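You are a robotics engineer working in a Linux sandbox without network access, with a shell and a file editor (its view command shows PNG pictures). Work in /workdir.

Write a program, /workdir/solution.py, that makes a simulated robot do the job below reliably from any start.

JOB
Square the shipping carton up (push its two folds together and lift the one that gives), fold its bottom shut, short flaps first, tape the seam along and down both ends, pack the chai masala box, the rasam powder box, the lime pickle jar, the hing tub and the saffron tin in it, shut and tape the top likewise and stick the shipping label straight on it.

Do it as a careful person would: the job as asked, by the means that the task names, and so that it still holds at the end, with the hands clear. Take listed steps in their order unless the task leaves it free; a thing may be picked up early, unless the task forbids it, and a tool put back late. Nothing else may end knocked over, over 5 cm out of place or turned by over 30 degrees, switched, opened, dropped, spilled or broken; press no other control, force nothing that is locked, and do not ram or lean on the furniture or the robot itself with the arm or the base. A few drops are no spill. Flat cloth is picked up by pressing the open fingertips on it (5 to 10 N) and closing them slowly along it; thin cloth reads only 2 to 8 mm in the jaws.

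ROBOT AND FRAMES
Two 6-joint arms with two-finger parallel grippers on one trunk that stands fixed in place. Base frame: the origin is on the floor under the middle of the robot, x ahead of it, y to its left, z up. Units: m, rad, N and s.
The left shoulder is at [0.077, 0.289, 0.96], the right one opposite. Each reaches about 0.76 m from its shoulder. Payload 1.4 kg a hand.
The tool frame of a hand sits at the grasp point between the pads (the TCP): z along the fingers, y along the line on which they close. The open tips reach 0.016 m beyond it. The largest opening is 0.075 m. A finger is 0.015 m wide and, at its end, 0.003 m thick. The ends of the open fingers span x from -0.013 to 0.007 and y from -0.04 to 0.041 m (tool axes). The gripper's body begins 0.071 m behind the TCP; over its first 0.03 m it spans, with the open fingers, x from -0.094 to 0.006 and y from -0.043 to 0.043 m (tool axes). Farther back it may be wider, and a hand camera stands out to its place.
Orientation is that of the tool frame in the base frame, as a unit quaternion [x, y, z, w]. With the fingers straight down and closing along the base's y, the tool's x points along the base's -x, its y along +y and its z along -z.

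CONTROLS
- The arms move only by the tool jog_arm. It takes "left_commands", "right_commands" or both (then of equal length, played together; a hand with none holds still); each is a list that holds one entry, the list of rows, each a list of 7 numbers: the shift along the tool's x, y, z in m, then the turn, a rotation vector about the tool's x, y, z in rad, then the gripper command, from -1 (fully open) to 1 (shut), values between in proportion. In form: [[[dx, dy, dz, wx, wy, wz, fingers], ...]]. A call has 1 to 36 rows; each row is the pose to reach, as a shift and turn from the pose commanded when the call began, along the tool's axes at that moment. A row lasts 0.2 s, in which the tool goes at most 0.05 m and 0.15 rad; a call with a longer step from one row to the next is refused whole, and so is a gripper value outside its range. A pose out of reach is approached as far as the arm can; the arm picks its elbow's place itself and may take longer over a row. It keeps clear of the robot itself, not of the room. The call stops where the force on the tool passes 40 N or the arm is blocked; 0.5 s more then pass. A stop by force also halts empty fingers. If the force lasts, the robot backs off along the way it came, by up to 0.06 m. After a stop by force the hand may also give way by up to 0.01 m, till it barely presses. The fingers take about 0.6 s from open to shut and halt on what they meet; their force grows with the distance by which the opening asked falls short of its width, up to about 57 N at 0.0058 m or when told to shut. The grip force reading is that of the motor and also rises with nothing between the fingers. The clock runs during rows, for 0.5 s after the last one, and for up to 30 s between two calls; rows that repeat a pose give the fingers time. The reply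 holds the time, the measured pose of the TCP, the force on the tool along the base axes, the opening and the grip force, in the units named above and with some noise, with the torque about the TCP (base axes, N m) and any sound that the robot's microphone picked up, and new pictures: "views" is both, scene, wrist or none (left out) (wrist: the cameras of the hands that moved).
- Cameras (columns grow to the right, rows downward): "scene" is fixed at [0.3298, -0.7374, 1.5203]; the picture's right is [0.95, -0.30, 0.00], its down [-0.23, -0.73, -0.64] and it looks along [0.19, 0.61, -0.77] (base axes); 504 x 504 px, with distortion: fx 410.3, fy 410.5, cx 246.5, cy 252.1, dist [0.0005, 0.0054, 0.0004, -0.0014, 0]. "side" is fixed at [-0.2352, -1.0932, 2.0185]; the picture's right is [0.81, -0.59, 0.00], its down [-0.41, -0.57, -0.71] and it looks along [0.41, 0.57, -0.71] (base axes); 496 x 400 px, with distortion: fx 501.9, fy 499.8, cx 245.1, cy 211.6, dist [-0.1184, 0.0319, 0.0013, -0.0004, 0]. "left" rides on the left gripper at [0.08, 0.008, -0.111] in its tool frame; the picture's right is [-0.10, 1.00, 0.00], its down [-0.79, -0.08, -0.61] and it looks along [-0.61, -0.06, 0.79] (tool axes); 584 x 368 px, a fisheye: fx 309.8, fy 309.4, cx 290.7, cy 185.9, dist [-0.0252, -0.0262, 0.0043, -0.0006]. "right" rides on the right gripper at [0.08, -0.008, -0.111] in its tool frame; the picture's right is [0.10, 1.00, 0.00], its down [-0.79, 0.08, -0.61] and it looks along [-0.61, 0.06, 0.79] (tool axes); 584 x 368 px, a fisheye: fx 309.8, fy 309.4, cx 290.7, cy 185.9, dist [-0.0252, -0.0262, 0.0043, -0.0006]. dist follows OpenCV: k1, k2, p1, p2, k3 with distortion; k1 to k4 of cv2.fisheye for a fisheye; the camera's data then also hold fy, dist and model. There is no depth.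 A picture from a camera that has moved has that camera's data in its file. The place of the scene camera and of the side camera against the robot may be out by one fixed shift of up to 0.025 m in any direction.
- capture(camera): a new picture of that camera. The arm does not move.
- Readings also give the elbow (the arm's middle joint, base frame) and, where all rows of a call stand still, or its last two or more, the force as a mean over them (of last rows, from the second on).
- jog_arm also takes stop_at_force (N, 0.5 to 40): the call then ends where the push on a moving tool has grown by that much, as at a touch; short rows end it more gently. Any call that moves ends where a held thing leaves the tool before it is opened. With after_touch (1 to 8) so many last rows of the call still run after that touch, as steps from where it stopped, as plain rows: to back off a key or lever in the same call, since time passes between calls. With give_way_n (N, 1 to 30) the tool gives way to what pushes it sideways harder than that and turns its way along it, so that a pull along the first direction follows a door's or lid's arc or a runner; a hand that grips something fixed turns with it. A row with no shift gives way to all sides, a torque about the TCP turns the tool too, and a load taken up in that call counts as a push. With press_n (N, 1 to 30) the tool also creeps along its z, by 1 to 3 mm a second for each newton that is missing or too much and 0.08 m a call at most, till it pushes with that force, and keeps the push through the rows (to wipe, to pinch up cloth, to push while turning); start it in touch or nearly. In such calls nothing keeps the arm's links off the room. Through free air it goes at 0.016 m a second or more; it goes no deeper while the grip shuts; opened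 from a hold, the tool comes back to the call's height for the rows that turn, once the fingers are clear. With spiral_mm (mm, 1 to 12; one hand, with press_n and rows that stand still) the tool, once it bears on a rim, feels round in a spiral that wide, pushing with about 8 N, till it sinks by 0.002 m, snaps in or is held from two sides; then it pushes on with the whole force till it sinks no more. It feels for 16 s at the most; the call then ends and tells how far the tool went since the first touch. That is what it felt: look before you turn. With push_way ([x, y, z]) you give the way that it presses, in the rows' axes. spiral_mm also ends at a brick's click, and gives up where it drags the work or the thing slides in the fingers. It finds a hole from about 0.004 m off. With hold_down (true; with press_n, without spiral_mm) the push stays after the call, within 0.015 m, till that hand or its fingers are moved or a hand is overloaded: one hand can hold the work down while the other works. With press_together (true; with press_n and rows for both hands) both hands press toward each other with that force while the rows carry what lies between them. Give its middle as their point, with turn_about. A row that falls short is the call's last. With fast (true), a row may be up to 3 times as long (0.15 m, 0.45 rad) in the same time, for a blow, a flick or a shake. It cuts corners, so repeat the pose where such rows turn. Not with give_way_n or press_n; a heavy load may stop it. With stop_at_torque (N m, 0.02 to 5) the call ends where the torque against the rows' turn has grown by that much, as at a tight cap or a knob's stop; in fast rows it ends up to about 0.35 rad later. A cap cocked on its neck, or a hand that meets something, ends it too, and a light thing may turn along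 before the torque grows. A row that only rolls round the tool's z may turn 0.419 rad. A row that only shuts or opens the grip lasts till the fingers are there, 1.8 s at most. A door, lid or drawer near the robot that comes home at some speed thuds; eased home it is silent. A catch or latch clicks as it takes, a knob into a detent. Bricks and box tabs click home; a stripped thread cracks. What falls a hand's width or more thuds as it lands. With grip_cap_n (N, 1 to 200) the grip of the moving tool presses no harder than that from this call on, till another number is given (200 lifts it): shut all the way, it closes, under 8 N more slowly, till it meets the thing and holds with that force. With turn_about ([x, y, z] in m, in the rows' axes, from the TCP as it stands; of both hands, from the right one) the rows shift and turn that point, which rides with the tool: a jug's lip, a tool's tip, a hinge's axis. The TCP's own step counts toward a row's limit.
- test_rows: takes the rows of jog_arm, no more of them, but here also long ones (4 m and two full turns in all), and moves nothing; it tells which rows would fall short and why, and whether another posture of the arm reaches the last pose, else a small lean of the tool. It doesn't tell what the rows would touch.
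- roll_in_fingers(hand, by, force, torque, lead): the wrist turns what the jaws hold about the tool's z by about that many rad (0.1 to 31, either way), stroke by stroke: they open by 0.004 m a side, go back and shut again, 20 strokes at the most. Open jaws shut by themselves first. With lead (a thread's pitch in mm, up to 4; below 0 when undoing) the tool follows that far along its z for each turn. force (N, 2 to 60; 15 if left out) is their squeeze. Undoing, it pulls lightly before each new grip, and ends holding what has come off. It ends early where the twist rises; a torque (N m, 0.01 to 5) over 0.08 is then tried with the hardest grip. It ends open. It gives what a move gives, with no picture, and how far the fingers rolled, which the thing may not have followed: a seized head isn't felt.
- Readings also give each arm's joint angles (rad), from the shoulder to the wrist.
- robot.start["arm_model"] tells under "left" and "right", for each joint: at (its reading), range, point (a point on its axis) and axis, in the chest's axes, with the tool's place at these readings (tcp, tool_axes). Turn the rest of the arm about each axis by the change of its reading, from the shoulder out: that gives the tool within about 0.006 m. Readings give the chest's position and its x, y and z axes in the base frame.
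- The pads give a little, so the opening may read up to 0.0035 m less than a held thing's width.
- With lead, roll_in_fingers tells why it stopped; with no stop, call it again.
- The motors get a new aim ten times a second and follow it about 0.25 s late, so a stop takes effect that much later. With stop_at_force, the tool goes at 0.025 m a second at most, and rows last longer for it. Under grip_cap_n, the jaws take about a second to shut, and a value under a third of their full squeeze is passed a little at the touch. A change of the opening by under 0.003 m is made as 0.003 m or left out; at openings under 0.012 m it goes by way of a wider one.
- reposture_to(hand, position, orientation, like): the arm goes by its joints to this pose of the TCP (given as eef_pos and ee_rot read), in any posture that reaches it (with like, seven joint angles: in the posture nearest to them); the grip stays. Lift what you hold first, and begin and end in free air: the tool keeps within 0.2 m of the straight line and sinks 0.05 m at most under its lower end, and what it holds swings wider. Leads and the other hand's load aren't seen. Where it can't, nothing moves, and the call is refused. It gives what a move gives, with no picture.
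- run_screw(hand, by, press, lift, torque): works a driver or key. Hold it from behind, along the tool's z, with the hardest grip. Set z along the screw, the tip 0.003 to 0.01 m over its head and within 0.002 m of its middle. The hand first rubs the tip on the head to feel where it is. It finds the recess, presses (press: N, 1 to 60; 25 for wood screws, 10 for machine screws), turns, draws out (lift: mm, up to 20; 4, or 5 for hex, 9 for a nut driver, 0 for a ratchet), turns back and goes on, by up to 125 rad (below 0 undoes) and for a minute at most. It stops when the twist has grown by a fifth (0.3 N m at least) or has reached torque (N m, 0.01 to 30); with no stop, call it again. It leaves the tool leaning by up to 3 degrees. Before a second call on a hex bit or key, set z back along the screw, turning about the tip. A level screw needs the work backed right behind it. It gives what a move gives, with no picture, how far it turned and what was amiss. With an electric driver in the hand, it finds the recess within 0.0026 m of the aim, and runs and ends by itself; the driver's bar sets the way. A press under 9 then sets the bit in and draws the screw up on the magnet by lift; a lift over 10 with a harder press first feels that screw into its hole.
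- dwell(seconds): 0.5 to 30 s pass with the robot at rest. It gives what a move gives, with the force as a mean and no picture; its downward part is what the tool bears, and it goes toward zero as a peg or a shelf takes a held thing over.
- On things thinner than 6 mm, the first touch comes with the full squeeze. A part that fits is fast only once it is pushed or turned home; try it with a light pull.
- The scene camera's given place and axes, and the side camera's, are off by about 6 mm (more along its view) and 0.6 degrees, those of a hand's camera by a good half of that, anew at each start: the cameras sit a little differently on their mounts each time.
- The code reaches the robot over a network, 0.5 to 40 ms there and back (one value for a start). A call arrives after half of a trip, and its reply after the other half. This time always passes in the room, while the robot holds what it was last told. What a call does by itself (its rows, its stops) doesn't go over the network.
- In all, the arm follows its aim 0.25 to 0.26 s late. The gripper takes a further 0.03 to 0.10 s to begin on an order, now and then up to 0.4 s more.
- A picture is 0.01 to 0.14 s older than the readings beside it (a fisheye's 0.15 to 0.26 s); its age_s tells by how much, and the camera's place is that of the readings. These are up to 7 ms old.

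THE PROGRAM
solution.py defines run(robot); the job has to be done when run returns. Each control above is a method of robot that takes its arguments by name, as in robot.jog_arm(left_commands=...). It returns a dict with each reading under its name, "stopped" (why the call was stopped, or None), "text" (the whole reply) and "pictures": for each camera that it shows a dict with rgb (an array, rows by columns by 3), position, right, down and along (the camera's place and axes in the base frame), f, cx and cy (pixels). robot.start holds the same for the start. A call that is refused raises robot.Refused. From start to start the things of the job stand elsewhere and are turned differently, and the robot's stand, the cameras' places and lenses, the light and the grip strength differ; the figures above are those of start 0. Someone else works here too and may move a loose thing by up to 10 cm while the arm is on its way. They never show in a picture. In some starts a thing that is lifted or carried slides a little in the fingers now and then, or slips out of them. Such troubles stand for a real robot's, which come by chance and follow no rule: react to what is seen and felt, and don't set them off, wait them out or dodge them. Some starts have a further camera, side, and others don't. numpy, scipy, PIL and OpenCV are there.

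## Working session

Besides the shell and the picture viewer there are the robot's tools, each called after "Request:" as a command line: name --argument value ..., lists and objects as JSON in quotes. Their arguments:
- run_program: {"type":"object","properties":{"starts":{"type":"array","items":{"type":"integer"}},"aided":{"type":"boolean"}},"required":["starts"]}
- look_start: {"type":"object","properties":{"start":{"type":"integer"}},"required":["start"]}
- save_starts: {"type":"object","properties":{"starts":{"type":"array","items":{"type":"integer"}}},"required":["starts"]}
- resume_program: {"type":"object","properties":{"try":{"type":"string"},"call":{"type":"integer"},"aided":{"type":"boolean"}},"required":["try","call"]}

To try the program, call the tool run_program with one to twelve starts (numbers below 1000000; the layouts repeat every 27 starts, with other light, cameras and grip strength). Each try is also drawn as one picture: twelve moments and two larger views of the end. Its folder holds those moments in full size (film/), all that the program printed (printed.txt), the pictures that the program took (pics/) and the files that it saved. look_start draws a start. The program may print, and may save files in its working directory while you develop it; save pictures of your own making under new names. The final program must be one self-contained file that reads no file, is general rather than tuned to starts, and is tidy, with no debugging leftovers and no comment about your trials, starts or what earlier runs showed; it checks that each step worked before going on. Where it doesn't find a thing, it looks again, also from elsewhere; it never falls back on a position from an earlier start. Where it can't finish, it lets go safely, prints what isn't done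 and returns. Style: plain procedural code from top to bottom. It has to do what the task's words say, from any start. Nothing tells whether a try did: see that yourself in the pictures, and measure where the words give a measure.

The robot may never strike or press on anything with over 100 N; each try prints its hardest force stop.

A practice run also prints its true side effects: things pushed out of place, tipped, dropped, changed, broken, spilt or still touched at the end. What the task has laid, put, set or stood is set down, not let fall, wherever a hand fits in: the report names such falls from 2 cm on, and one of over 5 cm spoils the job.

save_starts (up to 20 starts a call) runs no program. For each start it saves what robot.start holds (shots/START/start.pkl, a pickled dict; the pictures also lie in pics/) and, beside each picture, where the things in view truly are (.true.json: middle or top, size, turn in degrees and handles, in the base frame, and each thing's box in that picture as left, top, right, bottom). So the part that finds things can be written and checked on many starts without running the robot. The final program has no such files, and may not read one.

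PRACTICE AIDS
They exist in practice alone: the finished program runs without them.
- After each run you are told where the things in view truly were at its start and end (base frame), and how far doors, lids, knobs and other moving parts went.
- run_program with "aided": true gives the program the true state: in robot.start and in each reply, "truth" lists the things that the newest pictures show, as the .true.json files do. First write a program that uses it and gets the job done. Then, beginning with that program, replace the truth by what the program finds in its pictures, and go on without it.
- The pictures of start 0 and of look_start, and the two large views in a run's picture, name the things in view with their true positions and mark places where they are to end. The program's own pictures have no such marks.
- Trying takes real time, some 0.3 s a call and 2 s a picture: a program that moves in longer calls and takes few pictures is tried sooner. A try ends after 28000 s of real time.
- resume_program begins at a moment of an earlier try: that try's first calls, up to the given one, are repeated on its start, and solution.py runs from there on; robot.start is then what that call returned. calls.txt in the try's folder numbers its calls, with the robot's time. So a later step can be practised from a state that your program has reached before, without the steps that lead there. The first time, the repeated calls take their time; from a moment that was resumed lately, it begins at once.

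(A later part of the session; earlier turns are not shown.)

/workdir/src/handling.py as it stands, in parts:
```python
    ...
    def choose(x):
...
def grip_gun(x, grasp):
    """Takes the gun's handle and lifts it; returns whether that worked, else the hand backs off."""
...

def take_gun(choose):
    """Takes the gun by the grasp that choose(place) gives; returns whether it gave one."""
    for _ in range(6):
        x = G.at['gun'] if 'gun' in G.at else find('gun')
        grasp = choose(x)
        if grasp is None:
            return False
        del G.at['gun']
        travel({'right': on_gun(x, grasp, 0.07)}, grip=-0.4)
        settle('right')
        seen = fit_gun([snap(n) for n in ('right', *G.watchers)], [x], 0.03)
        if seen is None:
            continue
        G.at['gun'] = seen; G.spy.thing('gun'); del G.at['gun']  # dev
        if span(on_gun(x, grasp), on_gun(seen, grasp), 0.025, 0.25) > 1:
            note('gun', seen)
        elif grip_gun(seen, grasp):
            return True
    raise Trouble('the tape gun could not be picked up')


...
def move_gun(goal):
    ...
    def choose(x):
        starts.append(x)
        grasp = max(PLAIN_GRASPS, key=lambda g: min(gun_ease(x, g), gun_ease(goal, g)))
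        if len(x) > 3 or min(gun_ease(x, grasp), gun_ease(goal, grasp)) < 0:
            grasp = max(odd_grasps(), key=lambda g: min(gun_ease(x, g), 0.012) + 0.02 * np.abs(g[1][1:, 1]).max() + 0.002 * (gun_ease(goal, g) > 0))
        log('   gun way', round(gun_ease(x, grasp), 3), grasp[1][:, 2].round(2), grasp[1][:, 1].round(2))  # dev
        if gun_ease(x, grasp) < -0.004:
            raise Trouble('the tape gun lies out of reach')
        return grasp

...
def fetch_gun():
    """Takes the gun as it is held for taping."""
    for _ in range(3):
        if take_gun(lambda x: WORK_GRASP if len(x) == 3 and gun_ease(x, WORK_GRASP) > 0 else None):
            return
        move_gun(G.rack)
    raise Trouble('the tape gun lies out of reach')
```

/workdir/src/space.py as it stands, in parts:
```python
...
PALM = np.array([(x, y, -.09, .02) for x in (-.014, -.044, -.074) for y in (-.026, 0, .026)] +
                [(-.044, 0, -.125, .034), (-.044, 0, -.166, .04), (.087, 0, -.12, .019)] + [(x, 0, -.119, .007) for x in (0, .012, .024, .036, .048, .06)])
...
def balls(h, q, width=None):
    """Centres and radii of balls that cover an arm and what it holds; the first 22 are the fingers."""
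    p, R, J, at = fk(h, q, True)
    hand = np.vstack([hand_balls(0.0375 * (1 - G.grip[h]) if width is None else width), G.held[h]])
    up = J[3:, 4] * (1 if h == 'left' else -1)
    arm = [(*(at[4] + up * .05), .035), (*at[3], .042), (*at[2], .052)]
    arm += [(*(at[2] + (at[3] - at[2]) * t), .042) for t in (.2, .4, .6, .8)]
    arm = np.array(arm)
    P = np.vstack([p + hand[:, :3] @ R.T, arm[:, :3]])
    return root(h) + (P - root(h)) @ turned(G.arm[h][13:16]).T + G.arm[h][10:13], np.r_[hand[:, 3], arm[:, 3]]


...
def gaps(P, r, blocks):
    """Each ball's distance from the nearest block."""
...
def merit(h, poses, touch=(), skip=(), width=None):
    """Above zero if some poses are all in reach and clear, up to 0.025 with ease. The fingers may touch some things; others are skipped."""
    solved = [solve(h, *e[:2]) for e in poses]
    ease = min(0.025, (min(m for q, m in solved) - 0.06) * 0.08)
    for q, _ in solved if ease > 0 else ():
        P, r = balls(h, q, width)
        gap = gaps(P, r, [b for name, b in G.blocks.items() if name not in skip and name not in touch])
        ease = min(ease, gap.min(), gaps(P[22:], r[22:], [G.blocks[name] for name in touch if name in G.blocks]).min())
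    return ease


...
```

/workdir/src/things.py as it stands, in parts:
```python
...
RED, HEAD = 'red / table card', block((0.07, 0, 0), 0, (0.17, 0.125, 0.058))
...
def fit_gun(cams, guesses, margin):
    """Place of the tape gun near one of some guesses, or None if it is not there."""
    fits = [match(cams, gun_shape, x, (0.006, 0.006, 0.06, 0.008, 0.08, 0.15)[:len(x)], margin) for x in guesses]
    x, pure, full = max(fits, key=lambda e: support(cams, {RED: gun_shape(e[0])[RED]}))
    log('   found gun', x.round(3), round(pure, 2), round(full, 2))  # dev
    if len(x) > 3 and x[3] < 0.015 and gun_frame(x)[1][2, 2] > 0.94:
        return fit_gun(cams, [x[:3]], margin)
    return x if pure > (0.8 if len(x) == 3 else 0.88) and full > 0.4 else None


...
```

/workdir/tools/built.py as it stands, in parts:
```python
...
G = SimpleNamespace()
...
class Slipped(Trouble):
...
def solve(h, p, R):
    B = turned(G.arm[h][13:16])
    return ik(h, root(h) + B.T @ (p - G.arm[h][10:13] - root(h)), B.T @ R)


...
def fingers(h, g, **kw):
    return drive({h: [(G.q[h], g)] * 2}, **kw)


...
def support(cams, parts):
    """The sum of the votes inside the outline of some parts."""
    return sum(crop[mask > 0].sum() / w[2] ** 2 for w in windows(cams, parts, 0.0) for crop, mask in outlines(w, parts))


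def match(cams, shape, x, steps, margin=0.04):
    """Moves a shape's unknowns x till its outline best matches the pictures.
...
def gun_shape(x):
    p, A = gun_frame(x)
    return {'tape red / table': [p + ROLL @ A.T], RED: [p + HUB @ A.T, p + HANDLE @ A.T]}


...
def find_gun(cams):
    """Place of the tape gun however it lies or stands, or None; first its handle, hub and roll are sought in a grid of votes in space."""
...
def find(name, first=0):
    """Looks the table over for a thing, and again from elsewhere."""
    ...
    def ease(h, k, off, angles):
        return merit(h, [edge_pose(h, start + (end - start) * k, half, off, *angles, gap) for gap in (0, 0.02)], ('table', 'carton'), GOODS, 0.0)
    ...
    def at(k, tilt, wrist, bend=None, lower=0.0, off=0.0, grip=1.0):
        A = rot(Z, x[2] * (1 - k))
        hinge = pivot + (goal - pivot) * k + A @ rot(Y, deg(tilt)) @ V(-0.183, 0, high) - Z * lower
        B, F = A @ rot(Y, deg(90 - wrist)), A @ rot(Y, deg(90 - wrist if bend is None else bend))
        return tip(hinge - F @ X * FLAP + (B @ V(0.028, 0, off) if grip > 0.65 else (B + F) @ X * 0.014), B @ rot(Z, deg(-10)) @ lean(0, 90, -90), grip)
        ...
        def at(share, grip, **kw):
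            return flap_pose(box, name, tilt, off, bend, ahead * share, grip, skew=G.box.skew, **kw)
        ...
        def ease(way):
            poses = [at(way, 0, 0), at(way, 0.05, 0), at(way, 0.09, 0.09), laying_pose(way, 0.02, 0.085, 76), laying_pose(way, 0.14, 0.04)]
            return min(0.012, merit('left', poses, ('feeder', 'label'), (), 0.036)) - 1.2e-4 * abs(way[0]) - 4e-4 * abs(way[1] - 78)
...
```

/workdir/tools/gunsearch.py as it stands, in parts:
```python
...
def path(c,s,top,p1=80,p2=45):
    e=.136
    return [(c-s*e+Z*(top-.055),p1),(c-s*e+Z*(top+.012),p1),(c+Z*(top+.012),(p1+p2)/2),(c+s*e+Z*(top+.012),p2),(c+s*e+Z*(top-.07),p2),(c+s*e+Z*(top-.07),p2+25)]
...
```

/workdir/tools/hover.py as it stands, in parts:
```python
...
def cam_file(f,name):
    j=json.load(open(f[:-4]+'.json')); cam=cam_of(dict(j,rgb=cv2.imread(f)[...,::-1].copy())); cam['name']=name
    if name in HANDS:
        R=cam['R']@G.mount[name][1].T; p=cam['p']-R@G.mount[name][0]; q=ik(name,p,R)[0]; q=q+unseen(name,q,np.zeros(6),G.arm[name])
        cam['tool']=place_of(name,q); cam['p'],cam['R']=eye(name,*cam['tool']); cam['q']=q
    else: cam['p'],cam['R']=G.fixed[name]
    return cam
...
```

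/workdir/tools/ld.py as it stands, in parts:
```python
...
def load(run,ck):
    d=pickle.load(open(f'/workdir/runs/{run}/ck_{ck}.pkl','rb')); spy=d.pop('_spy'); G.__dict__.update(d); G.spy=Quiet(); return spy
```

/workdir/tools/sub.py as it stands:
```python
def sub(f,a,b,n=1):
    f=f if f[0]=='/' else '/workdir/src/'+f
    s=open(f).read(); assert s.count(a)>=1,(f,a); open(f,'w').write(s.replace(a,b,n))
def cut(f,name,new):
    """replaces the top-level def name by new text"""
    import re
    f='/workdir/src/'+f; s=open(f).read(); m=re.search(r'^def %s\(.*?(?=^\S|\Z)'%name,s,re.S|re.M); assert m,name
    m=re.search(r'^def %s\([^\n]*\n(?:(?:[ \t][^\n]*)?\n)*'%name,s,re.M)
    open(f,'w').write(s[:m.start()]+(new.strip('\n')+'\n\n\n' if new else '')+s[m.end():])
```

View /workdir/v/a.png

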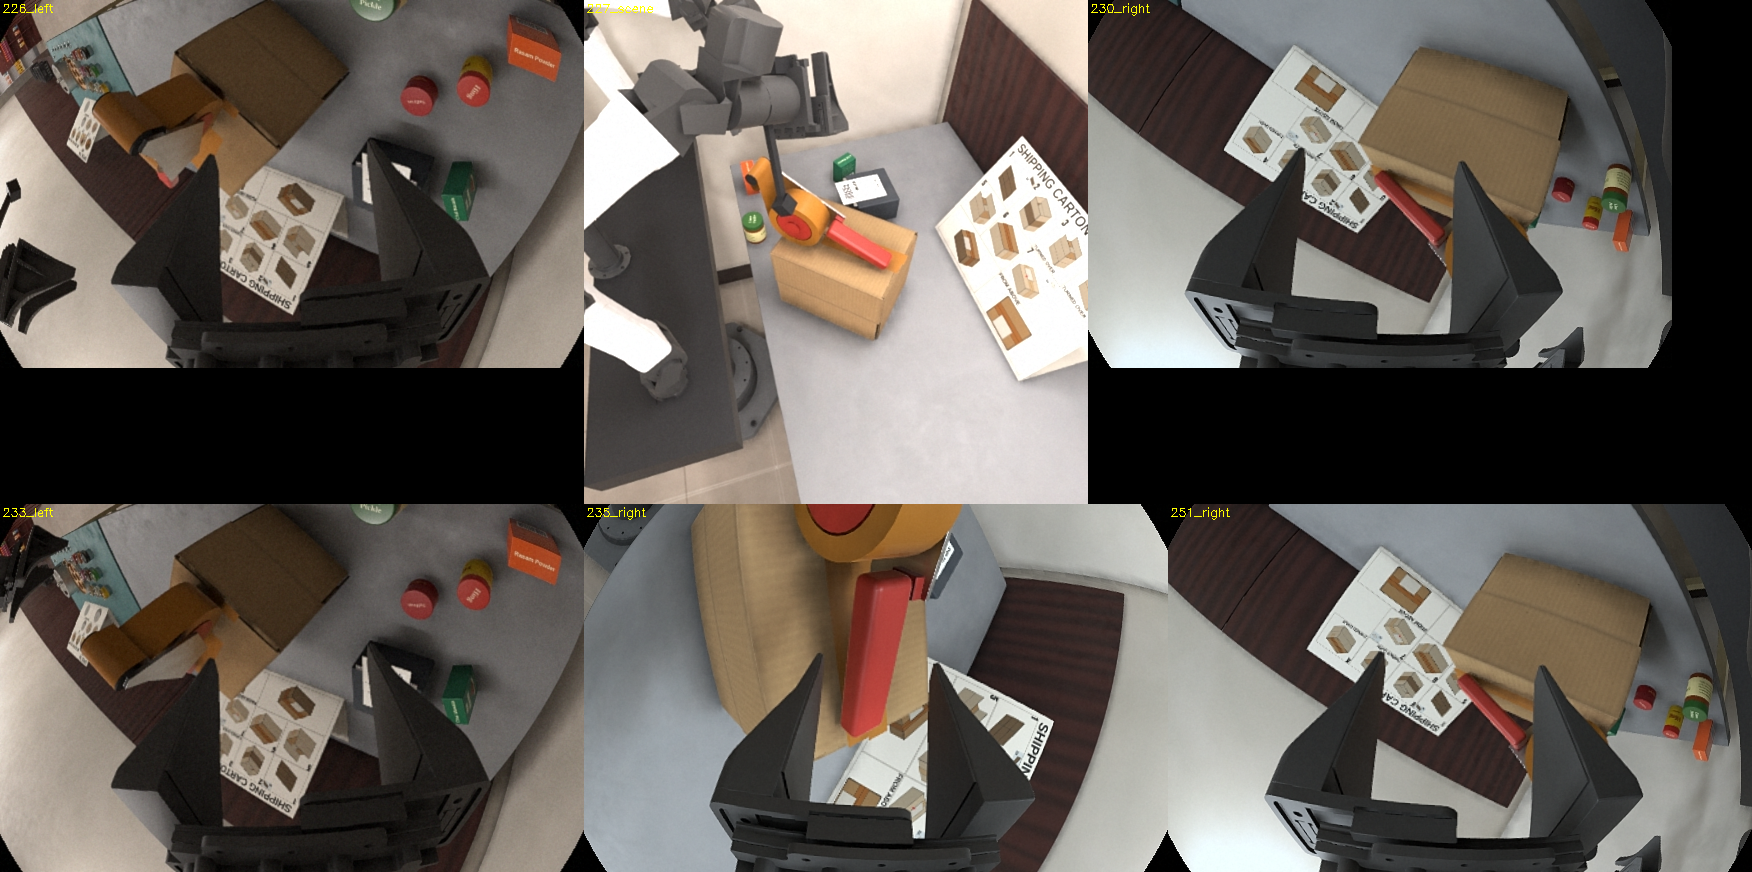

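```bash
cd /workdir; cat tools/t_gun.py tools/ld.py; cat src/carton.py
```

```text
import sys,json,glob,os,time; sys.path.insert(0,'/workdir/tools')
from hover import *
def draw(cam,x):
    im=cam['rgb'][...,::-1].copy()
    for lumps in gun_shape(x).values():
        for l in lumps: cv2.polylines(im,[cv2.convexHull(np.clip(project(cam,l),-3e3,3e3).astype(np.int32))],True,(255,0,0),1)
    c=project(cam,gun_frame(x)[0]).astype(int); im=cv2.copyMakeBorder(im,400,400,400,400,0); c=np.clip(c,-250,700)+400
    return im[c[1]-110:c[1]+110,c[0]-110:c[0]+110]
if __name__=='__main__':
    load('105_start43','x'); G.say=print; rows=[]; out={}
    for n in range(106,112):
        cams=[cam_file(sorted(glob.glob(f'/workdir/runs/{n}_start43/pics/*_{w}.png'))[-1],w) for w in ('right','scene','side')]
        print(n); row=[]
        for cs in (cams,cams[:2]):
            t=time.time(); x=find_gun(cs); print('  ',time.time()-t); out.setdefault(n,x)
            row+=[draw(c,x) if x is not None else np.zeros((220,220,3),np.uint8) for c in cams]
        rows.append(np.hstack(row))
    cv2.imwrite('/workdir/v/a.png',np.vstack(rows)); pickle.dump(out,open('/tmp/landings.pkl','wb'))
import sys,pickle,glob
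sys.path.insert(0,'/workdir/tools')
import built
from built import *
class Quiet:
    def __getattr__(s,n): return lambda *a,**k: None
def load(run,ck):
    d=pickle.load(open(f'/workdir/runs/{run}/ck_{ck}.pkl','rb')); spy=d.pop('_spy'); G.__dict__.update(d); G.spy=Quiet(); return spy
from things import *

RIM = 0.051
SIDES = ('left', 'right', 'far', 'near')
CARDBOARD = 'card tape / table paper'
LOOKOUT = {'left': (V(0.28, 0.13, 1.04), lean(-72, 38, -70)), 'right': (V(0.22, -0.34, 1.02), lean(0, 45, -35))}


def sides(c, psi, skew=0.0):
    """For each side of a carton whose rim has its middle at c: the middle of its hinge, its outward direction and its length."""
    square, leaning = rot(Z, psi), rot(Z, psi + skew)
    return {'left': (c + square @ Y * LONG / 2 - Z * CARD, leaning @ Y, WIDE), 'right': (c - square @ Y * LONG / 2 - Z * CARD, -leaning @ Y, WIDE),
            'far': (c + leaning @ X * WIDE / 2, square @ X, LONG), 'near': (c - leaning @ X * WIDE / 2, -square @ X, LONG)}


def panels(c, psi, skew, flaps, legs):
    """Walls and upper flaps as (middle of one edge, its direction, way to the opposite edge, length); legs: the lower flaps are straight."""
    out = {}
    for name, (hinge, n, length) in sides(c, psi, skew).items():
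        a, along = deg(flaps[name]), np.cross(Z, n)
        out['wall ' + name] = (hinge, along, -Z * (2 * (hinge[2] - c[2] + RIM) + (FLAP if legs else 0.002)), length)
        out['flap ' + name] = (hinge, along, (Z * math.cos(a) - n * math.sin(a)) * FLAP, length - 0.006)
    return out


def sheets(parts):
    """The panels, with their thickness, cut into lumps that are small enough to stay convex in a fisheye's picture."""
    out = []
    for mid, along, way, length in parts.values():
        A = np.array([along * length, way, unit(np.cross(along, way)) * CARD])
        out += [mid + cuboid(a, a + 0.5, 0, 1, -0.5, 0.5) @ A for a in (-0.5, 0)]
    return out


def set_box(**news):
    """Notes what is known of the standing carton (c, psi, skew, legs, angles of the upper flaps), also as obstacles."""
    box = G.box
    for key, value in news.items():
        (box.flaps if key in SIDES else vars(box))[key] = value
    box.c = V(*box.c[:2], TABLE + (2 * RIM + FLAP if box.legs else 2 * RIM + 0.002))
    G.blocks.pop('carton', None)
    for name, (mid, along, way, length) in panels(box.c, box.psi, box.skew, box.flaps, box.legs).items():
        G.blocks[name] = (mid + way / 2, frame(way, x=along), V(length, CARD, np.linalg.norm(way)) / 2)
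    return box.c, box.psi


def look(*hands):
    """New pictures from the fixed cameras, and from these hands once they are at their lookouts."""
    away = {h: LOOKOUT[h] for h in hands if np.abs(reach(h, *LOOKOUT[h]) - G.q[h]).max() > 0.02 or G.grip[h] > -1}
    if away:
        travel(away, grip=-1.0, hold=2)
    G.cams = [snap(name) for name in (*hands, *G.watchers)]
    if hands: log('   lookout', *((lag(h) * 1000).round() for h in hands)) if max(np.linalg.norm(lag(h)) for h in hands) > 0.007 else 0  # dev
    return G.cams


def fit_box(cams, legs, free, guess=None, loose=1.0):
    """Fits the standing carton's place, and its skew and flaps if named in free. Returns the news, the fit's purity and its score."""
    box = G.box
    rim = TABLE + (2 * RIM + FLAP if legs else 2 * RIM + 0.002)

    def news(x):
        return {'skew': box.skew, **box.flaps, 'c': V(x[0], x[1], rim), 'psi': x[2], 'legs': legs, **dict(zip(free, x[3:]))}

    def shape(x):
        n = news(x)
        return {CARDBOARD: sheets(panels(n['c'], n['psi'], n['skew'], n, legs))}
    x = [*(guess or (*box.c[:2], box.psi)), *(box.skew if k == 'skew' else box.flaps[k] for k in free)]
    x, pure, _ = match(cams, shape, x, [0.012 * loose, 0.012 * loose, 0.08 * loose, *(0.08 if k == 'skew' else 12 for k in free)], 0.04 * loose)
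    return news(x), pure, covered(cams, shape(x))


def covered(cams, parts):
    """The share of the cardboard in and just round an outline that lies inside it."""
    inside = near = 0.0
    for w in windows(cams, parts, 0.03):
        for crop, mask in outlines(w, parts):
            reach = int(0.025 * w[2] * w[0]['f'][0] / np.linalg.norm(parts[CARDBOARD][0][0] - w[0]['p'])) | 1
            card = np.maximum(crop, 0) / w[2] ** 2
            inside, near = inside + card[mask > 0].sum(), near + card[cv2.dilate(mask, np.ones((2 * reach + 1,) * 2)) > 0].sum()
    return inside / (near + 1)


def see_box(*hands, free=(), close=()):
    """Measures the standing carton, also with hands that stay close to it; returns the middle of its rim and its turn."""
    cams = look(*hands) + [snap(h) for h in close]
    best = fit_box(cams, G.box.legs, free)
    if min(best[1:]) < 0.94:
        tries = [fit_box(cams, G.box.legs, free, (*(G.box.c[:2] + d), G.box.psi), 3.0) for d in ((0, 0), (0.06, 0), (-0.06, 0), (0, 0.06), (0, -0.06))]
        best = max([best] + tries, key=lambda e: e[1] + e[2])
    G.box.sure = min(best[1:])
    set_box(**best[0])
    G.spy.box(cams, best, free)  # dev
    return G.box.c, G.box.psi


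def tape_seen(way):
    """What the last look showed at some distances along the seam from its middle and on down the end walls: tape (1), bare card (-1) or neither."""
    A, u = rot(Z, G.box.psi), np.clip(way, -0.122, 0.122)
    P = G.box.c + np.stack(np.broadcast_arrays(V(-0.045, -0.012, 0.012, 0.045)[:, None], u, 0.002 - np.abs(way - u)), -1) @ A.T
    out = np.where((way == u)[:, None], Z, np.sign(u)[:, None] * (A @ Y))
    tape, bare = np.zeros((2, len(way)), bool)
    for cam in G.cams:
        brown(cam)
        px, to = project(cam, P), cam['p'] - P[1]
        rb, rg = sample(cam['rb'], px), sample(cam['rg'], px)
        card = is_card(rb, rg) & in_view(cam, px, 2) & (sample(unhidden(cam), px) > 0.9)
        shown = card[0] & card[3] & ((to * out).sum(1) > 0.2 * np.linalg.norm(to, axis=1))
        more = rb[1:3].max(0) - np.maximum(rb[0], rb[3])
        tape, bare = tape | (shown & (more > 0.13)), bare | (shown & card[1] & card[2])
    return np.where(tape, 1, -1 * bare)


def lying_frame(x):
    """Middle and axes of the opened carton as it lies on a long wall, bottom flaps toward the robot; x = (x, y, turn, skew)."""
    return V(x[0], x[1], TABLE + WIDE / 2 * math.cos(x[3]) + CARD / 2), rot(Z, x[2]) @ rot(Y, -math.pi / 2)


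def lying_shape(x):
    mid, A = lying_frame(x)
    return {CARDBOARD: [mid + lump @ A.T for lump in sheets(panels(Z * RIM, 0, x[3], dict.fromkeys(SIDES, 0), True))]}


def see_lying(guess):
    """Place (x, y, turn, skew) of the lying carton and how well that fits."""
    cams = look(*HANDS)
    fits = [match(cams, lying_shape, (*guess[:3], deg(skew)), (0.015, 0.015, 0.08, 0.15), 0.07) for skew in (-18, -45, -75)]
    x, pure, cover = max(((x, pure, covered(cams, lying_shape(x))) for x, pure, _ in fits), key=lambda e: e[1] + e[2])
    G.spy.lying(cams, x, pure, cover)  # dev
    return x, min(pure, cover)


def see_flat(guess):
    """Place (x, y, turn) of the flat carton, looked for near a guess and then everywhere."""
    cams = look(*HANDS)

    def shape(x):
        return {CARDBOARD: [placed(x, cuboid(a * 0.135, (a + 1) * 0.135, b * 0.1025, (b + 1) * 0.1025, 0.002, 0.012)) for a in (-1, 0) for b in (-2, -1, 0, 1)]}
    x, pure, _ = match(cams, shape, guess, (0.015, 0.015, 0.08), 0.07)
    if min(pure, covered(cams, shape(x))) < 0.94:
        anew = find_flat(cams)
        if anew is None:
            raise Trouble('the flat carton is not to be seen')
        anew[2] += math.pi * round((guess[2] - anew[2]) / math.pi)
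        x, pure, _ = match(cams, shape, anew, (0.01, 0.01, 0.05), 0.05)
    G.spy.flat(cams, x, pure, covered(cams, shape(x)))  # dev
    G.blocks['carton'] = block((*x[:2], TABLE + 0.007), x[2], (0.272, 0.41, 0.014))
    return x
```

```bash
cd /workdir; cat tools/hover.py | head -30; cat > tools/t_gun3.py <<'E'
from t_gun import *
load('105_start43','x'); G.say=print
def cams_of(run,names): return [cam_file(f'/workdir/runs/{run}/pics/{n}.png',n[4:]) for n in names]
old=built.fit_gun
def spy_fit(cams,guesses,margin):
    for g in guesses:
        x,pure,full=match(cams,gun_shape,g,(0.006,0.006,0.06,0.008,0.08,0.15)[:len(g)],margin); S=gun_shape(x)
        print('    ',x.round(2),round(pure,2),round(full,2),[round(support(cams,{k:S[k]})) for k in S])
built.fit_gun=spy_fit; G.say=lambda *a:0
for run,names in (('112_start43',('230_right','231_scene','232_side','233_left')),('112_start43',('230_right','231_scene','233_left')),('112_start43',('251_right','252_scene','253_side','254_left')),('112_start43',('256_right','258_right','260_right','261_scene','262_side')),('114_start43',('230_right','231_scene','232_side','233_left'))):
    print(run,names)
    try: find_gun(cams_of(run,names))
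    except Exception as e: print(e)
for n in range(106,112):
    print(n); find_gun([cam_file(sorted(glob.glob(f'/workdir/runs/{n}_start43/pics/*_{w}.png'))[-1],w) for w in ('right','scene','side')])
E
cd tools; python3 t_gun3.py; python3 -c "
import pickle; print({k:v.round(2) for k,v in pickle.load(open('/tmp/landings.pkl','rb')).items()})"
```

```text
import sys,cv2,json,re,glob,os; sys.path.insert(0,'/workdir/tools')
from ld import *
G.say=lambda *a:None
def cam_file(f,name):
    j=json.load(open(f[:-4]+'.json')); cam=cam_of(dict(j,rgb=cv2.imread(f)[...,::-1].copy())); cam['name']=name
    if name in HANDS:
        R=cam['R']@G.mount[name][1].T; p=cam['p']-R@G.mount[name][0]; q=ik(name,p,R)[0]; q=q+unseen(name,q,np.zeros(6),G.arm[name])
        cam['tool']=place_of(name,q); cam['p'],cam['R']=eye(name,*cam['tool']); cam['q']=q
    else: cam['p'],cam['R']=G.fixed[name]
    return cam
def cases(run):
    load(run,1); G.say=lambda *a:None; L=open(f'/workdir/runs/{run}/log.txt').read()
    P=[(int(m[1]),m[2],V(*map(float,m[3].split())),V(*map(float,m[4].split())),m[5]) for m in re.finditer(r'\[(\d+) \d+s\]    found ([a-z ]+) \[([^\]]+)\][^\n]*\n\[\d+ \d+s\]      err [a-z ]+ \[([^\]]+)\] (\S*)',L) if int(m[1])>40 and m[2] in GOODS]
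    fs=sorted(glob.glob(f'/workdir/runs/{run}/pics/*_left.png'))
    for n,name,x,e,dy in P:
        true=V(*(x[:2]-e/1e3),x[2]-deg(float(dy or 0))); best=None
        for f in fs:
            k=int(os.path.basename(f)[:3])
            if not n-3<=k<=n+60 or not os.path.exists(f'/workdir/runs/{run}/pics/{k+1:03d}_scene.png'): continue
            j=json.load(open(f[:-4]+'.json')); c=cam_of(j); R=c['R']@G.mount['left'][1].T; p=c['p']-R@G.mount['left'][0]; g=p-unit(Z-R[:,2]/2)*.055
            if np.linalg.norm(g[:2]-x[:2])<.03 and abs(g[2]-TABLE-GOODS[name][2])<.03: best=(f,k)
        if best:
            f,k=best; cams=[cam_file(f,'left')]+[cam_file(f'/workdir/runs/{run}/pics/{k+1+i:03d}_{w}.png',w) for i,w in enumerate(G.watchers)]
            yield name,true,x,cams
if __name__=='__main__':
  res=[]
  for d in sorted(glob.glob('/workdir/runs/10[34]*')):
    for name,true,x,cams in cases(os.path.basename(d)):
        sh=good_shape(name); ray=unit((placed(true,Z*0)-cams[0]['p'])*(1,1,0)); side=np.cross(Z,ray); out=[]; row=[]
        def shape(y): return {k:[l+Z*y[3] for l in v] for k,v in sh(y).items()}
112_start43 ('230_right', '231_scene', '232_side', '233_left')
     [ 0.39 -0.12  2.45  0.21 -0.37 -1.61] 0.87 0.84 [7398, 2027]
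     [ 0.39 -0.12  2.45  0.21 -0.37 -1.62] 0.87 0.84 [7401, 2018]
     [ 0.39 -0.12  2.45  0.21 -0.37 -1.61] 0.87 0.84 [7415, 2008]
     [ 0.4  -0.2   1.16  0.27  1.5   0.46] 0.86 0.51 [6641, 130]
     [ 0.38 -0.14 -3.87  0.24 -0.35  0.73] 0.89 0.81 [6126, 2000]
112_start43 ('230_right', '231_scene', '233_left')
     [ 0.39 -0.12  2.44  0.21 -0.37 -1.62] 0.86 0.84 [6538, 1537]
     [ 0.39 -0.12  2.44  0.21 -0.36 -1.6 ] 0.86 0.83 [6508, 1552]
     [ 0.38 -0.14  2.42  0.24 -0.33  0.83] 0.9 0.84 [5472, 1815]
     [ 0.34 -0.05 -1.25  0.16 -0.97  1.73] 0.61 0.75 [4917, -3000]
     [ 0.34 -0.04 -1.06  0.14 -0.98  1.59] 0.61 0.78 [4346, -2557]
112_start43 ('251_right', '252_scene', '253_side', '254_left')
     [ 0.39 -0.12  2.47  0.21 -0.37 -1.61] 0.87 0.84 [7378, 1982]
     [ 0.39 -0.12  2.47  0.21 -0.37 -1.6 ] 0.88 0.83 [7369, 1985]
     [ 0.4  -0.2   1.05  0.27  1.4   0.35] 0.87 0.5 [6501, 207]
     [ 0.39 -0.12  2.23  0.2  -0.12 -0.35] 0.84 0.73 [6493, 1442]
     [ 0.39 -0.12  2.45  0.21 -0.37 -1.59] 0.88 0.83 [7346, 2003]
112_start43 ('256_right', '258_right', '260_right', '261_scene', '262_side')
     [ 0.47 -0.22  0.86  0.22  1.4   0.03] 0.62 0.2 [1969, 816]
     [ 0.39 -0.16  2.91  0.26 -0.66 -2.69] 0.97 0.61 [5389, 3598]
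     [ 0.44 -0.17  3.61  0.16 -1.28 -0.15] 0.87 0.51 [4138, 1710]
     [ 0.43 -0.29 -2.81  0.39 -0.69 -0.19] 0.75 0.15 [1123, -343]
     [ 0.43 -0.17  2.56  0.22 -0.57  0.08] 0.81 0.61 [2989, 2446]
114_start43 ('230_right', '231_scene', '232_side', '233_left')
     [ 0.48 -0.2   0.19  0.2  -0.06  1.54] 0.95 0.85 [6394, 4749]
     [ 0.48 -0.19  0.35  0.2  -0.14  2.44] 0.92 0.84 [5497, 4028]
     [ 0.48 -0.19  0.29  0.19 -0.27 -2.04] 0.83 0.7 [6084, 2271]
     [ 0.53 -0.17 -2.51  0.18 -0.99 -2.02] 0.82 0.85 [5726, -558]
     [ 0.48 -0.2   0.18  0.2  -0.06  1.53] 0.95 0.84 [6423, 4720]
106
     [ 0.37 -0.09  2.35  0.24  0.83 -1.51] 0.98 0.83 [3284, 2910]
     [ 0.37 -0.09  2.41  0.24  0.83 -1.62] 0.98 0.8 [3265, 2897]
     [ 0.36 -0.14 -2.25  0.31 -0.41 -2.78] 0.91 0.73 [4244, 1523]
     [ 0.34 -0.15 -1.37  0.3  -0.79  2.14] 0.92 0.78 [4034, 1229]
     [ 0.38 -0.13 -2.51  0.3  -0.43 -0.08] 0.89 0.67 [4399, 1165]
107
     [ 0.71 -0.31  1.67 -0.01  0.01  0.02] 0.98 0.84 [4002, 3116]
     [ 0.7  -0.32  2.01  0.01 -0.02  1.67] 0.92 0.76 [3953, 2127]
     [ 0.71 -0.31  1.66 -0.01  0.01  0.01] 0.99 0.84 [4008, 3113]
     [ 0.71 -0.31  1.73  0.   -0.23 -0.68] 0.91 0.81 [3971, 2132]
     [ 0.71 -0.31  1.67 -0.01 -0.01  0.  ] 0.98 0.84 [4019, 3103]
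108
     [ 0.48 -0.17  0.4   0.19 -0.03  1.55] 0.98 0.85 [4917, 3303]
     [ 0.48 -0.17  0.27  0.17 -0.01  0.07] 0.84 0.72 [4733, 1554]
     [ 0.53 -0.14 -2.2   0.16 -1.13 -2.21] 0.95 0.86 [4449, 1054]
     [ 0.4  -0.21  1.14  0.19  0.42  2.54] 0.75 0.58 [4462, -17]
     [ 0.48 -0.17  0.46  0.17 -0.15 -2.11] 0.88 0.71 [4718, 2154]
109
     [ 0.67 -0.39  2.01 -0.01  0.    0.04] 0.98 0.83 [4356, 3547]
     [ 0.67 -0.39  2.02 -0.01 -0.01  0.  ] 0.98 0.82 [4379, 3535]
     [ 0.66 -0.4   2.32  0.01  0.06  1.92] 0.9 0.71 [4474, 2208]
     [ 0.66 -0.4   2.29  0.01  0.08  1.83] 0.9 0.72 [4475, 2210]
     [ 0.67 -0.39  2.02 -0.01 -0.01  0.01] 0.98 0.82 [4371, 3542]
110
     [ 0.41 -0.53  1.06  0.03  1.06 -1.87] 0.92 0.75 [1687, 999]
     [ 0.42 -0.48  1.47  0.01 -0.51 -1.81] 0.97 0.8 [3083, 1440]
     [ 0.42 -0.48  1.36  0.03 -0.1  -1.6 ] 0.97 0.82 [3107, 1490]
     [ 0.42 -0.48  1.32  0.01  0.14  1.5 ] 0.83 0.69 [3046, 560]
111
     [ 0.6  -0.29  2.49  0.   -0.4  -1.57] 0.97 0.84 [4973, 2880]
     [ 0.59 -0.3   2.12  0.04  0.25 -1.58] 0.87 0.77 [5026, 1545]
     [ 0.61 -0.29  2.48  0.   -0.4  -1.58] 0.97 0.84 [4963, 2883]
     [ 0.55 -0.28  0.94  0.04  1.15  1.67] 0.86 0.75 [3749, 186]
     [ 0.6  -0.29  2.49  0.01 -0.41 -1.62] 0.97 0.86 [4959, 2877]
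{106: array([ 0.37, -0.09,  2.35,  0.24,  0.83, -1.51]), 107: array([ 0.7 , -0.31,  1.67]), 108: array([ 0.48, -0.17,  0.4 ,  0.19, -0.03,  1.55]), 109: array([ 0.67, -0.39,  2.01]), 110: array([ 0.42, -0.48,  1.36,  0.03, -0.1 , -1.6 ]), 111: array([ 0.61, -0.29,  2.48,  0.  , -0.4 , -1.58])}
```

```bash
cd /workdir; cat src/pack.py; grep -n "arms" src/*.py | cut -c1-220
```

```text
from seal import *

# Places in the carton, in the order they are filled: across, along it by the hand's tilt, and the goods that go there.
FAR_END, MIDDLE = {45: -0.089, 41: -0.087, 49: -0.09}, {30: -0.031, 26: -0.028, 34: -0.033, 38: -0.035}
NEAR_END = {8: 0.08, 13: 0.08, 18: 0.078, 24: 0.07, 30: 0.062}
SMALL, BOXES = ('saffron tin', 'hing tub'), ('chai masala box', 'rasam powder box')
SLOTS = [(0.029, FAR_END, SMALL), (-0.031, FAR_END, SMALL), (-0.002, MIDDLE, ('lime pickle jar',)), (0.034, NEAR_END, BOXES), (-0.025, NEAR_END, BOXES)]


def way_in(name, tilt, slot):
    """The left hand's way down into the open carton with one of the goods; slot is (across, along, the hand's turn, its sideways lean)."""
    v, u, turn, side = slot
    A, turn = rot(Z, G.box.psi), turn + math.degrees(G.box.psi) - 90
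    B = rot(A @ Y, -deg(side))
    p, R = V(*G.box.c[:2], TABLE + 0.013) + A @ V(v, u, 0) + B @ Z * grip_height(name, tilt), B @ lean(turn, tilt)
    middle = A @ V(0.04 * deg(side) - 0.6 * v, np.clip(u - 0.02 * (abs(u) < 0.05), -0.07, 0.06) - u, 0)

    def steep(p):
        return p, lean(turn, next((t for t in range(tilt, 76, 2) if solve('left', p, lean(turn, t))[1] > 0.2), 76))
    return [steep(p + middle + Z * 0.2), steep(p + middle + Z * 0.11), (p + middle * 0.7 + Z * 0.05, R), (p, R)]


def roomiest(name, tilt, v, u):
    """The slot near a place in the carton that leaves the hand and what it holds the most room and reach: (crowding, slot)."""
    load, near = good_balls(name, np.zeros(3), 0, tilt), [b for n, b in G.blocks.items() if n not in ('table', name)]

    def crowding(slot):
        spare = []
        for p, R in way_in(name, tilt, slot)[1:]:
            q, margin = solve('left', p, R)
            P, r = balls('left', q, GOODS[name][1] + 0.012)
            P, r = np.vstack([P, p + load[:, :3] @ R.T]), np.r_[r, load[:, 3]]
            spare.append([(margin - 0.1) * 0.08, *(gaps(P, r, [b]).min() for b in near)])
        return np.exp(-np.min(spare, 0) / 0.005).sum() + 0.1 * (((slot - (v, u, 0, 0)) / (0.006, 0.005, 20, 10)) ** 2).sum()
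    slot = V(v, u, 0, 0)
    least = crowding(slot)
    for size in (2, 2, 1, 1):
        for step in np.vstack([np.diag(V(0.002, 0.002, 3, 2) * size * sign) for sign in (1, -1)]):
            while abs(slot[3] + step[3]) <= 8 and (less := crowding(slot + step)) < least:
                slot, least = slot + step, less
    return least, slot


def pack_one(name, v, tilts):
    """Puts one of the goods at a place in the carton; returns whether it could be taken for that."""
    slots = {tilt: roomiest(name, tilt, v, u) for tilt, u in tilts.items()}

    def choose(x):
        grasp = min(grasps(name, x, tilts, True), key=lambda g: slots[g[2]][0] + math.exp(-1 - g[0] / 0.005), default=None)
        if grasp: log('   slot', name, round(slots[grasp[2]][0], 2), (slots[grasp[2]][1] * (1e3, 1e3, 1, 1)).round(), np.round(grasp, 3))  # dev
        return grasp

    def ways():
        way = way_in(name, G.carried[2], slots[G.carried[2]][1])
        return way, way[-2::-1]
    return bring(name, choose, ways)


def pack():
    """Packs the goods, the far end of the carton first."""
    left, G.needed = list(GOODS), np.zeros((0, 4))
    for v, tilts, kinds in SLOTS:
        recheck(left)
        names, moved = [name for name in kinds if name in left], []
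        while not (done := next((name for name in names if pack_one(name, v, tilts)), None)):
            others = sorted(set(left) - set(names), key=lambda name: np.linalg.norm((G.at[name] - G.at[names[0]])[:2]))
            moved.append(next((name for name in names + others if name not in moved and park(name, tilts if name in names else ())), None))
            if moved[-1] is None:
                raise Trouble(f'the {names[0]} cannot be reached')
        left.remove(done)
        see_box('right')
    for name in GOODS:
        del G.blocks[name]


def laying_pose(way, u, z, tilt=72, grip=1.0):
    """The left hand's pose with the label's free end over the far long flap; way is (turn against the label, tilt, roll) of its pinch."""
    return tip(spot((G.box.c, G.box.psi), 0.042, u, z), lean(math.degrees(G.box.psi) - 90 + way[0], tilt, way[2]), grip)


def take_label():
    """Pinches the label's free end and draws it off the feeder; returns the way it is held."""
    for _ in range(4):
        x = G.at['label']

        def at(way, back, up, grip=1.0):
            return tip(placed(x, V(-0.037 - 0.008 * abs(math.sin(deg(way[0]))) - back, 0, 0.075 + up)), lean(math.degrees(x[2]) + way[0], *way[1:]), grip)

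        def ease(way):
            poses = [at(way, 0, 0), at(way, 0.05, 0), at(way, 0.09, 0.09), laying_pose(way, 0.02, 0.085, 76), laying_pose(way, 0.14, 0.04)]
            return min(0.012, merit('left', poses, ('feeder', 'label'), (), 0.036)) - 1.2e-4 * abs(way[0]) - 4e-4 * abs(way[1] - 78)
        way = max(((twist, tilt, roll) for twist in (0, -15, -30, -45) for tilt in (78, 70, 62) for roll in (90, -90)), key=ease)
        travel({'left': at(way, 0.05, 0.004)}, grip=0.0)
        settle('left')
        seen = find_label([snap(n) for n in ('left', *G.watchers)], (x[0] - 0.02, x[0] + 0.02, x[1] - 0.02, x[1] + 0.02))
        if seen is not None and np.linalg.norm((seen - x)[:2]) < 0.02:
            go({'left': [at(way, 0, 0, 0.0)]}, step=0.008)
            settle('left')
            fingers('left', 0.5)
            fingers('left', 1.0)
            log('   pinch label', way, G.r['left_width'], G.r['left_grasp_force'])  # dev
            if pinched('left'):
                go({'left': [at(way, 0.02, 0.012)]}, step=0.005)
                go({'left': [at(way, 0.06, 0.04), at(way, 0.09, 0.09)]}, step=0.01)
                del G.blocks['label']
                return way
            go({'left': [at(way, 0, 0, 0.0), at(way, 0.05, 0.004, 0.0)]}, step=0.012)
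        find('label')
    raise Trouble('the label could not be taken')


def check_label():
    """Looks whether the label lies straight on the carton."""
    box = see_box(*HANDS)

    def shape(x):
        return {'white / card tape': [spot(box, x[0], x[1], 0.003) + cuboid(-0.038, 0.038, -0.057, 0.057, 0, 0) @ rot(Z, box[1] + x[2]).T]}
    x, pure, full = match(G.cams, shape, (0.042, 0, 0), (0.01, 0.01, 0.08))
    log('   label seen', (x[:2] * 1000).round(), round(math.degrees(x[2]), 1), pure, full)  # dev
    G.spy.label()  # dev
    if pure < 0.7 or full < 0.35 or abs(x[2]) > deg(12):
        raise Trouble('the label does not lie straight on the carton')


def stick_label():
    """Lays the label lengthwise on the far long flap and dabs it down."""
    see_box(*HANDS)
    find('label')
    way = take_label()
    box = see_box('right')

    def at(*a, **kw):
        return laying_pose(way, *a, **kw)

    def dab(u, z, down=0.0, v=0.042):
        return (*tip(spot(box, v, u, z), rot(Z, box[1]) @ lean(-10, 25, -80)), 1.0, -Z * down)
    G.held['left'] = np.array([(0, 0.05 * np.sign(way[2]), 0.09, 0.04)])
    travel({'left': at(0.05, 0.1, 76)})
    unload('left')
    go({'left': [at(0.02, 0.085, 76)]}, step=0.015)
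    settle('left')
    go({'left': [at(0.02, 0.055, 76), at(0.028, 0.04, 76), at(0.035, 0.022, 74), at(0.037, 0.01)]}, step=0.008)
    travel({'right': dab(-0.04, 0.05)}, grip=1.0)
    settle('right')
    go({'right': [dab(-0.04, 0.002), dab(-0.04, 0.002, 8), dab(-0.04, 0.002, 8)]}, step=0.008)
    go({'left': [at(0.037, 0.012, grip=0.75)] * 3 + [at(0.055, 0.014, grip=0.75), at(0.08, 0.018, grip=0.75)]}, step=0.005)
    go({'left': [at(0.14, 0.04, grip=0.75)]}, step=0.015)
    go({'right': [dab(-0.04, 0.002, 3), dab(-0.04, 0.02)]})
    travel({'left': LOOKOUT['left']}, grip=-1.0)
    for u in (-0.015, 0.015, 0.042):
        go({'right': [dab(u, 0.02), dab(u, 0.002), dab(u, 0.002, 7), dab(u, 0.002, 7), dab(u, 0.002, 2), dab(u, 0.02)]}, step=0.012)
    go({'right': [dab(0.042, 0.06)]})
    check_label()
src/calib.py:3:# Poses (place, heading, tilt, roll) from which the hands look at the flat carton to calibrate the arms.
src/calib.py:38:    """Calibrates arms and cameras on the flat carton; returns the carton's place."""
src/harness.py:78:def slim(cam): return {k:v for k,v in cam.items() if k in('p','R','f','c','k','fish','rgb','name','arms')}
src/seal.py:98:    cams = [dict(cam, arms=cam['arms'][:18]) for cam in map(snap, ('left', *G.watchers))]
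src/vision.py:11:    arms = {h: np.column_stack(whole(h, joints(h))) for h in HANDS}
src/vision.py:12:    return dict(view(name), arms=np.vstack([arms['left'][-9:], arms['right'][-9:], arms['right'][-12 - len(G.held['right']):-12]]))
src/vision.py:16:    """One where a picture is not covered by the arms, else zero."""
src/vision.py:18:    for ball in cam.get('arms', ()):
src/vision.py:199:    """Fits both arms' unknowns and the carton's place to the hand cameras' sightings of the flat carton."""
```

```bash
cd /workdir; python3 - <<'E'
import sys; sys.path.insert(0,'tools')
from sub import *
sub('space.py','''The fingers may touch some things; others are skipped."""
    solved = [solve(h, *e[:2]) for e in poses]''','''

    The fingers and what they hold may touch some things; others are skipped."""
    solved, rest = [solve(h, *e[:2]) for e in poses], np.r_[22:22 + len(PALM), -7:0]''')
sub('space.py','gaps(P[22:], r[22:], [G','gaps(P[rest], r[rest], [G')
sub('space.py','with ease. \n','with ease.\n')
sub('space.py','the first 22 are the fingers.','the first 22 are the fingers, the last 7 the arm.')
sub('things.py',"key=lambda e: support(cams, {RED: gun_shape(e[0])[RED]}))","key=lambda e: support(cams, gun_shape(e[0])) + support(cams, {RED: gun_shape(e[0])[RED]}))")
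sub('things.py',"pure > (0.8 if len(x) == 3 else 0.88) and full > 0.4 else None","pure > 0.8 and full > (0.4 if len(x) == 3 else 0.7) else None")
E
python3 tools/build.py; cd tools; cat t_gun2.py; python3 t_gun2.py 2>&1 | tail -24; sed -n 1,200p dry.py | grep -n "fit_gun\|who\|take_gun" | cut -c1-240
```

```text
from hover import *
import time
for d in (['/workdir/runs/'+a for a in sys.argv[1:]] or sorted(glob.glob('/workdir/runs/10[0-4]_*'))):
    run=os.path.basename(d)
    if not os.path.exists(d+'/ck_1.pkl'): continue
    load(run,1); G.say=lambda *a:None; L=open(d+'/log.txt').read(); m=re.search(r'\[(\d+) \d+s\]    found gun \[([^\]]+)\]',L)
    if not m: continue
    x0=V(*map(float,m[2].split())); fs=sorted(f for f in glob.glob(d+'/pics/*.png') if 0<int(os.path.basename(f)[:3])); 
    i=[k for k,f in enumerate(fs) if f.endswith('_scene.png')]; 
    for k in i:
        names=[f[:-4].split('_')[-1] for f in fs[k-6:k]]
        if names==['left','right']*3 and k>8: last=k; break
    else: print(run,'?'); continue
    cams=[cam_file(f,f[:-4].split('_')[-1]) for f in fs[k-6:k+len(G.watchers)]]
    G.say=print if sys.argv[1:] else G.say; t=time.time(); x=find_gun(cams); print(run,x0.round(2),len(cams),None if x is None else ((x[:3]-x0)*(1e3,1e3,57)).round(),None if x is None else len(x),f'{time.time()-t:.1f}s')
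100_start0 [ 0.54 -0.58  0.18] 8 [-2.  1. -1.] 3 3.2s
100_start1 [ 0.51 -0.58  0.36] 8 [-0.  1. -0.] 3 3.3s
100_start12 [ 0.55 -0.47  0.55] 8 [2. 1. 0.] 3 4.6s
100_start2 [ 0.54 -0.59  0.49] 8 [0. 1. 0.] 3 3.8s
100_start3 [ 0.53 -0.6   0.27] 8 [ 0. -3.  7.] 3 2.9s
100_start5 [ 0.49 -0.52  0.18] 8 [-1.  1.  0.] 3 3.6s
100_start7 [ 0.62 -0.54 -0.05] 8 [ 1.  2. -1.] 3 3.5s
100_start9 [ 0.49 -0.55  0.02] 8 [-1.  3. -1.] 3 3.6s
101_start0 [ 0.54 -0.58  0.19] 8 [-3.  1. -1.] 3 3.2s
101_start1 [ 0.51 -0.58  0.36] 8 [-0. -0.  0.] 3 3.3s
101_start19 [ 0.59 -0.55 -0.17] 8 [-2. -1. -1.] 3 3.7s
101_start3 [ 0.53 -0.6   0.27] 8 [ 2. -6. 12.] 3 3.2s
103_start11 [ 0.5  -0.56  0.54] 8 [-2.  1. -0.] 3 3.4s
103_start19 [ 0.58 -0.55 -0.17] 8 [-2. -0. -1.] 3 3.3s
103_start23 [ 0.48 -0.57  0.06] 8 [-4. -2.  1.] 3 2.9s
103_start7 [ 0.61 -0.54 -0.06] 8 [ 0. -2. -1.] 3 3.3s
104_start39 [ 0.55 -0.47  0.53] 8 [-1. -1. -0.] 3 4.3s
104_start43 [ 0.44 -0.57  0.17] 8 [ 0. -5.  7.] 3 2.8s
104_start51 [ 0.55 -0.5   0.35] 8 [-0.  0. -0.] 3 3.5s
104_start64 [ 0.58 -0.57 -0.03] 8 [-2.  1. -1.] 3 3.0s
17:        who=[f.function for f in inspect.stack(0) if f.filename.endswith('built.py') and f.function not in('go','together','travel','fingers','settle','ease','rips','press','<genexpr>')][0]
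21:                near={n:gaps(P[22*(n in('table','feeder','label')):],r[22*(n in('table','feeder','label')):],[bl]).min() for n,bl in G.blocks.items() if n[:5] not in('wall ','flap ','carto') and not(n=='table' and len(G.held[h])) and not
22:                o=other(h); M=whole(o,track[o][min(len(track[o])-1,[id(x) for x in tr].index(id(e)))][0] if o in track else G.q[o]); near['mate']=(np.linalg.norm(P[:,None]-M[0],axis=2)-r[:,None]-M[1]).min()
23:                n=min(near,key=near.get); w=worst.setdefault((stage[0],who,h[0]),[9,9,'',''])
28:        w=getattr(G,'want',.0215); G.r.update(left_width=w if who in('pick','put','lower') else .003,right_width=.0215 if who=='take_gun' else .003,left_grasp_force=58,right_grasp_force=58)
42:    B.fit_good=lambda c,n,x,t:x; B.fit_gun=lambda c,x,m:x; B.recheck=lambda n:None; B.tape_seen=lambda w:np.ones(len(w),int); B.spot_thing=B.find_good=thing; B.find_label=lambda c,*a: G.at['label']; B.match=lambda c,sh,x,*a:(x,1,1)
66:            who=[f.function for f in inspect.stack(0) if f.filename.endswith('built.py') and f.function not in('go','together','travel','fingers','settle','ease','rips','press','<genexpr>','<dictcomp>')][0]
67:            k=f'{stage[0]}:{who}/{h[0]}'; eased[k]=max(eased.get(k,0),G.eased)
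```

```bash
cd /workdir; python3 - <<'E'
import sys; sys.path.insert(0,'tools')
from sub import *
sub('handling.py','''gives; returns whether it gave one."""
    for _ in range(6):
        x = G.at['gun'] if 'gun' in G.at else find('gun')
        grasp = choose(x)
        if grasp is None:
            return False''','''gives; returns where it lay, or None where there is no grasp."""
    for _ in range(6):
        x = G.at['gun'] if 'gun' in G.at else find('gun')
        grasp = choose(x)
        if grasp is None:
            return None''')
sub('handling.py','''        elif grip_gun(seen, grasp):
            return True''','''        elif grip_gun(seen, grasp):
            return seen''')
sub('handling.py','''        starts.append(x)
        grasp = max(PLAIN''','''        grasp = max(PLAIN''')
sub('handling.py','''        take_gun(choose)
''','''        starts.append(take_gun(choose))
''')
sub('handling.py',"> 0 else None):\n            return\n","> 0 else None) is not None:\n            return\n")
E
sed -i "s/B.fit_gun=lambda c,x,m:x;/B.fit_gun=lambda c,x,m:x[0];/; s/right_width=.0215 if who=='take_gun' else/right_width=.0215 if who in('take_gun','grip_gun') else/" tools/dry.py; python3 tools/build.py; cd tools; python3 t_gun2.py 104_start43 101_start3; grep -m3 "gun" ../runs/104_start43/log.txt;  grep -m3 "gun" ../runs/101_start3/log.txt; (time python3 dry.py 0 1 ) 2>&1 | tail -12 | cut -c1-250
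```

```text
   hunt 1778 28.0 [ 0.45 -0.59  0.35  0.    0.    0.  ]
   hunt 1778 27.4 [ 0.49 -0.59  1.92  0.01 -0.42 -2.09]
   hunt 1778 25.3 [ 0.46 -0.56  0.52  0.05  1.05 -2.09]
   hunt 1778 25.3 [ 0.49 -0.59  1.75  0.   -0.21 -0.52]
   hunt 1778 22.5 [ 0.46 -0.55 -0.17  0.05  1.05 -0.52]
   found gun [ 0.44  -0.581  0.388 -0.002 -0.042 -0.047] 0.97 0.89
   found gun [ 0.438 -0.577  0.297] 0.97 0.9
104_start43 [ 0.44 -0.57  0.17] 8 [ 0. -5.  7.] 3 3.2s
   hunt 1228 27.9 [ 0.54 -0.61  0.17  0.    0.   -0.52]
   hunt 1228 24.3 [ 0.57 -0.61  1.75  0.   -0.21 -0.52]
   hunt 1228 22.9 [ 0.54 -0.61  0.87 -0.01  0.    0.  ]
   hunt 1228 22.8 [ 0.54 -0.6   0.35  0.05  1.05 -0.52]
   hunt 1228 22.8 [ 0.53 -0.59  0.17  0.    0.   -1.57]
   found gun [ 0.53  -0.611  0.555 -0.002 -0.038  0.043] 0.99 0.84
   found gun [ 0.528 -0.609  0.476] 0.98 0.82
101_start3 [ 0.53 -0.6   0.27] 8 [ 2. -6. 12.] 3 2.9s
[27 53s]    found gun [ 0.4374 -0.572   0.1748] 0.95 0.85
[27 53s]      err gun [-1.  3.] 0 tilt 0
[31 60s]    gun at hover [0.002 0.001 0.013] 0.9881 0.8548
[27 53s]    found gun [ 0.5257 -0.6037  0.2698] 0.96 0.87
[27 53s]      err gun [-1.  2.] 1 tilt 0
[33 61s]    gun at hover [-0.001 -0.002 -0.025] 0.9818 0.8547
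0 [ 0.453 -0.28 ] [ 0.443 -0.115] 724s | 0:grip_gun/r handle-13, 4:grip_gun/r handle-13, 8:grip_gun/r handle-13, 10:grip_gun/r handle-13 | eased 0:room_for/l=3 3:fold_short/r=5
         clear 0.024572717874818614 0.07434152815195867
         gun way 0.025 [ 0.42  0.   -0.91] [0. 1. 0.]
         gun way 0.025 [ 0.42  0.   -0.91] [0. 1. 0.]
1 [ 0.42 -0.32] [ 0.428 -0.115] 752s | 0:grip_gun/r handle-14, 4:grip_gun/r handle-13, 8:grip_gun/r handle-13, 8:roll_top/r mast2, 10:grip_gun/r handle-14 | eased 3:fold_short/r=5
         clear 0.01902133826811337 0.02018439906202224
         gun way 0.025 [ 0.71  0.   -0.71] [0. 1. 0.]
         gun way 0.025 [ 0.71  0.   -0.71] [0. 1. 0.]

real	0m25.780s
user	0m25.581s
sys	0m0.071s
```

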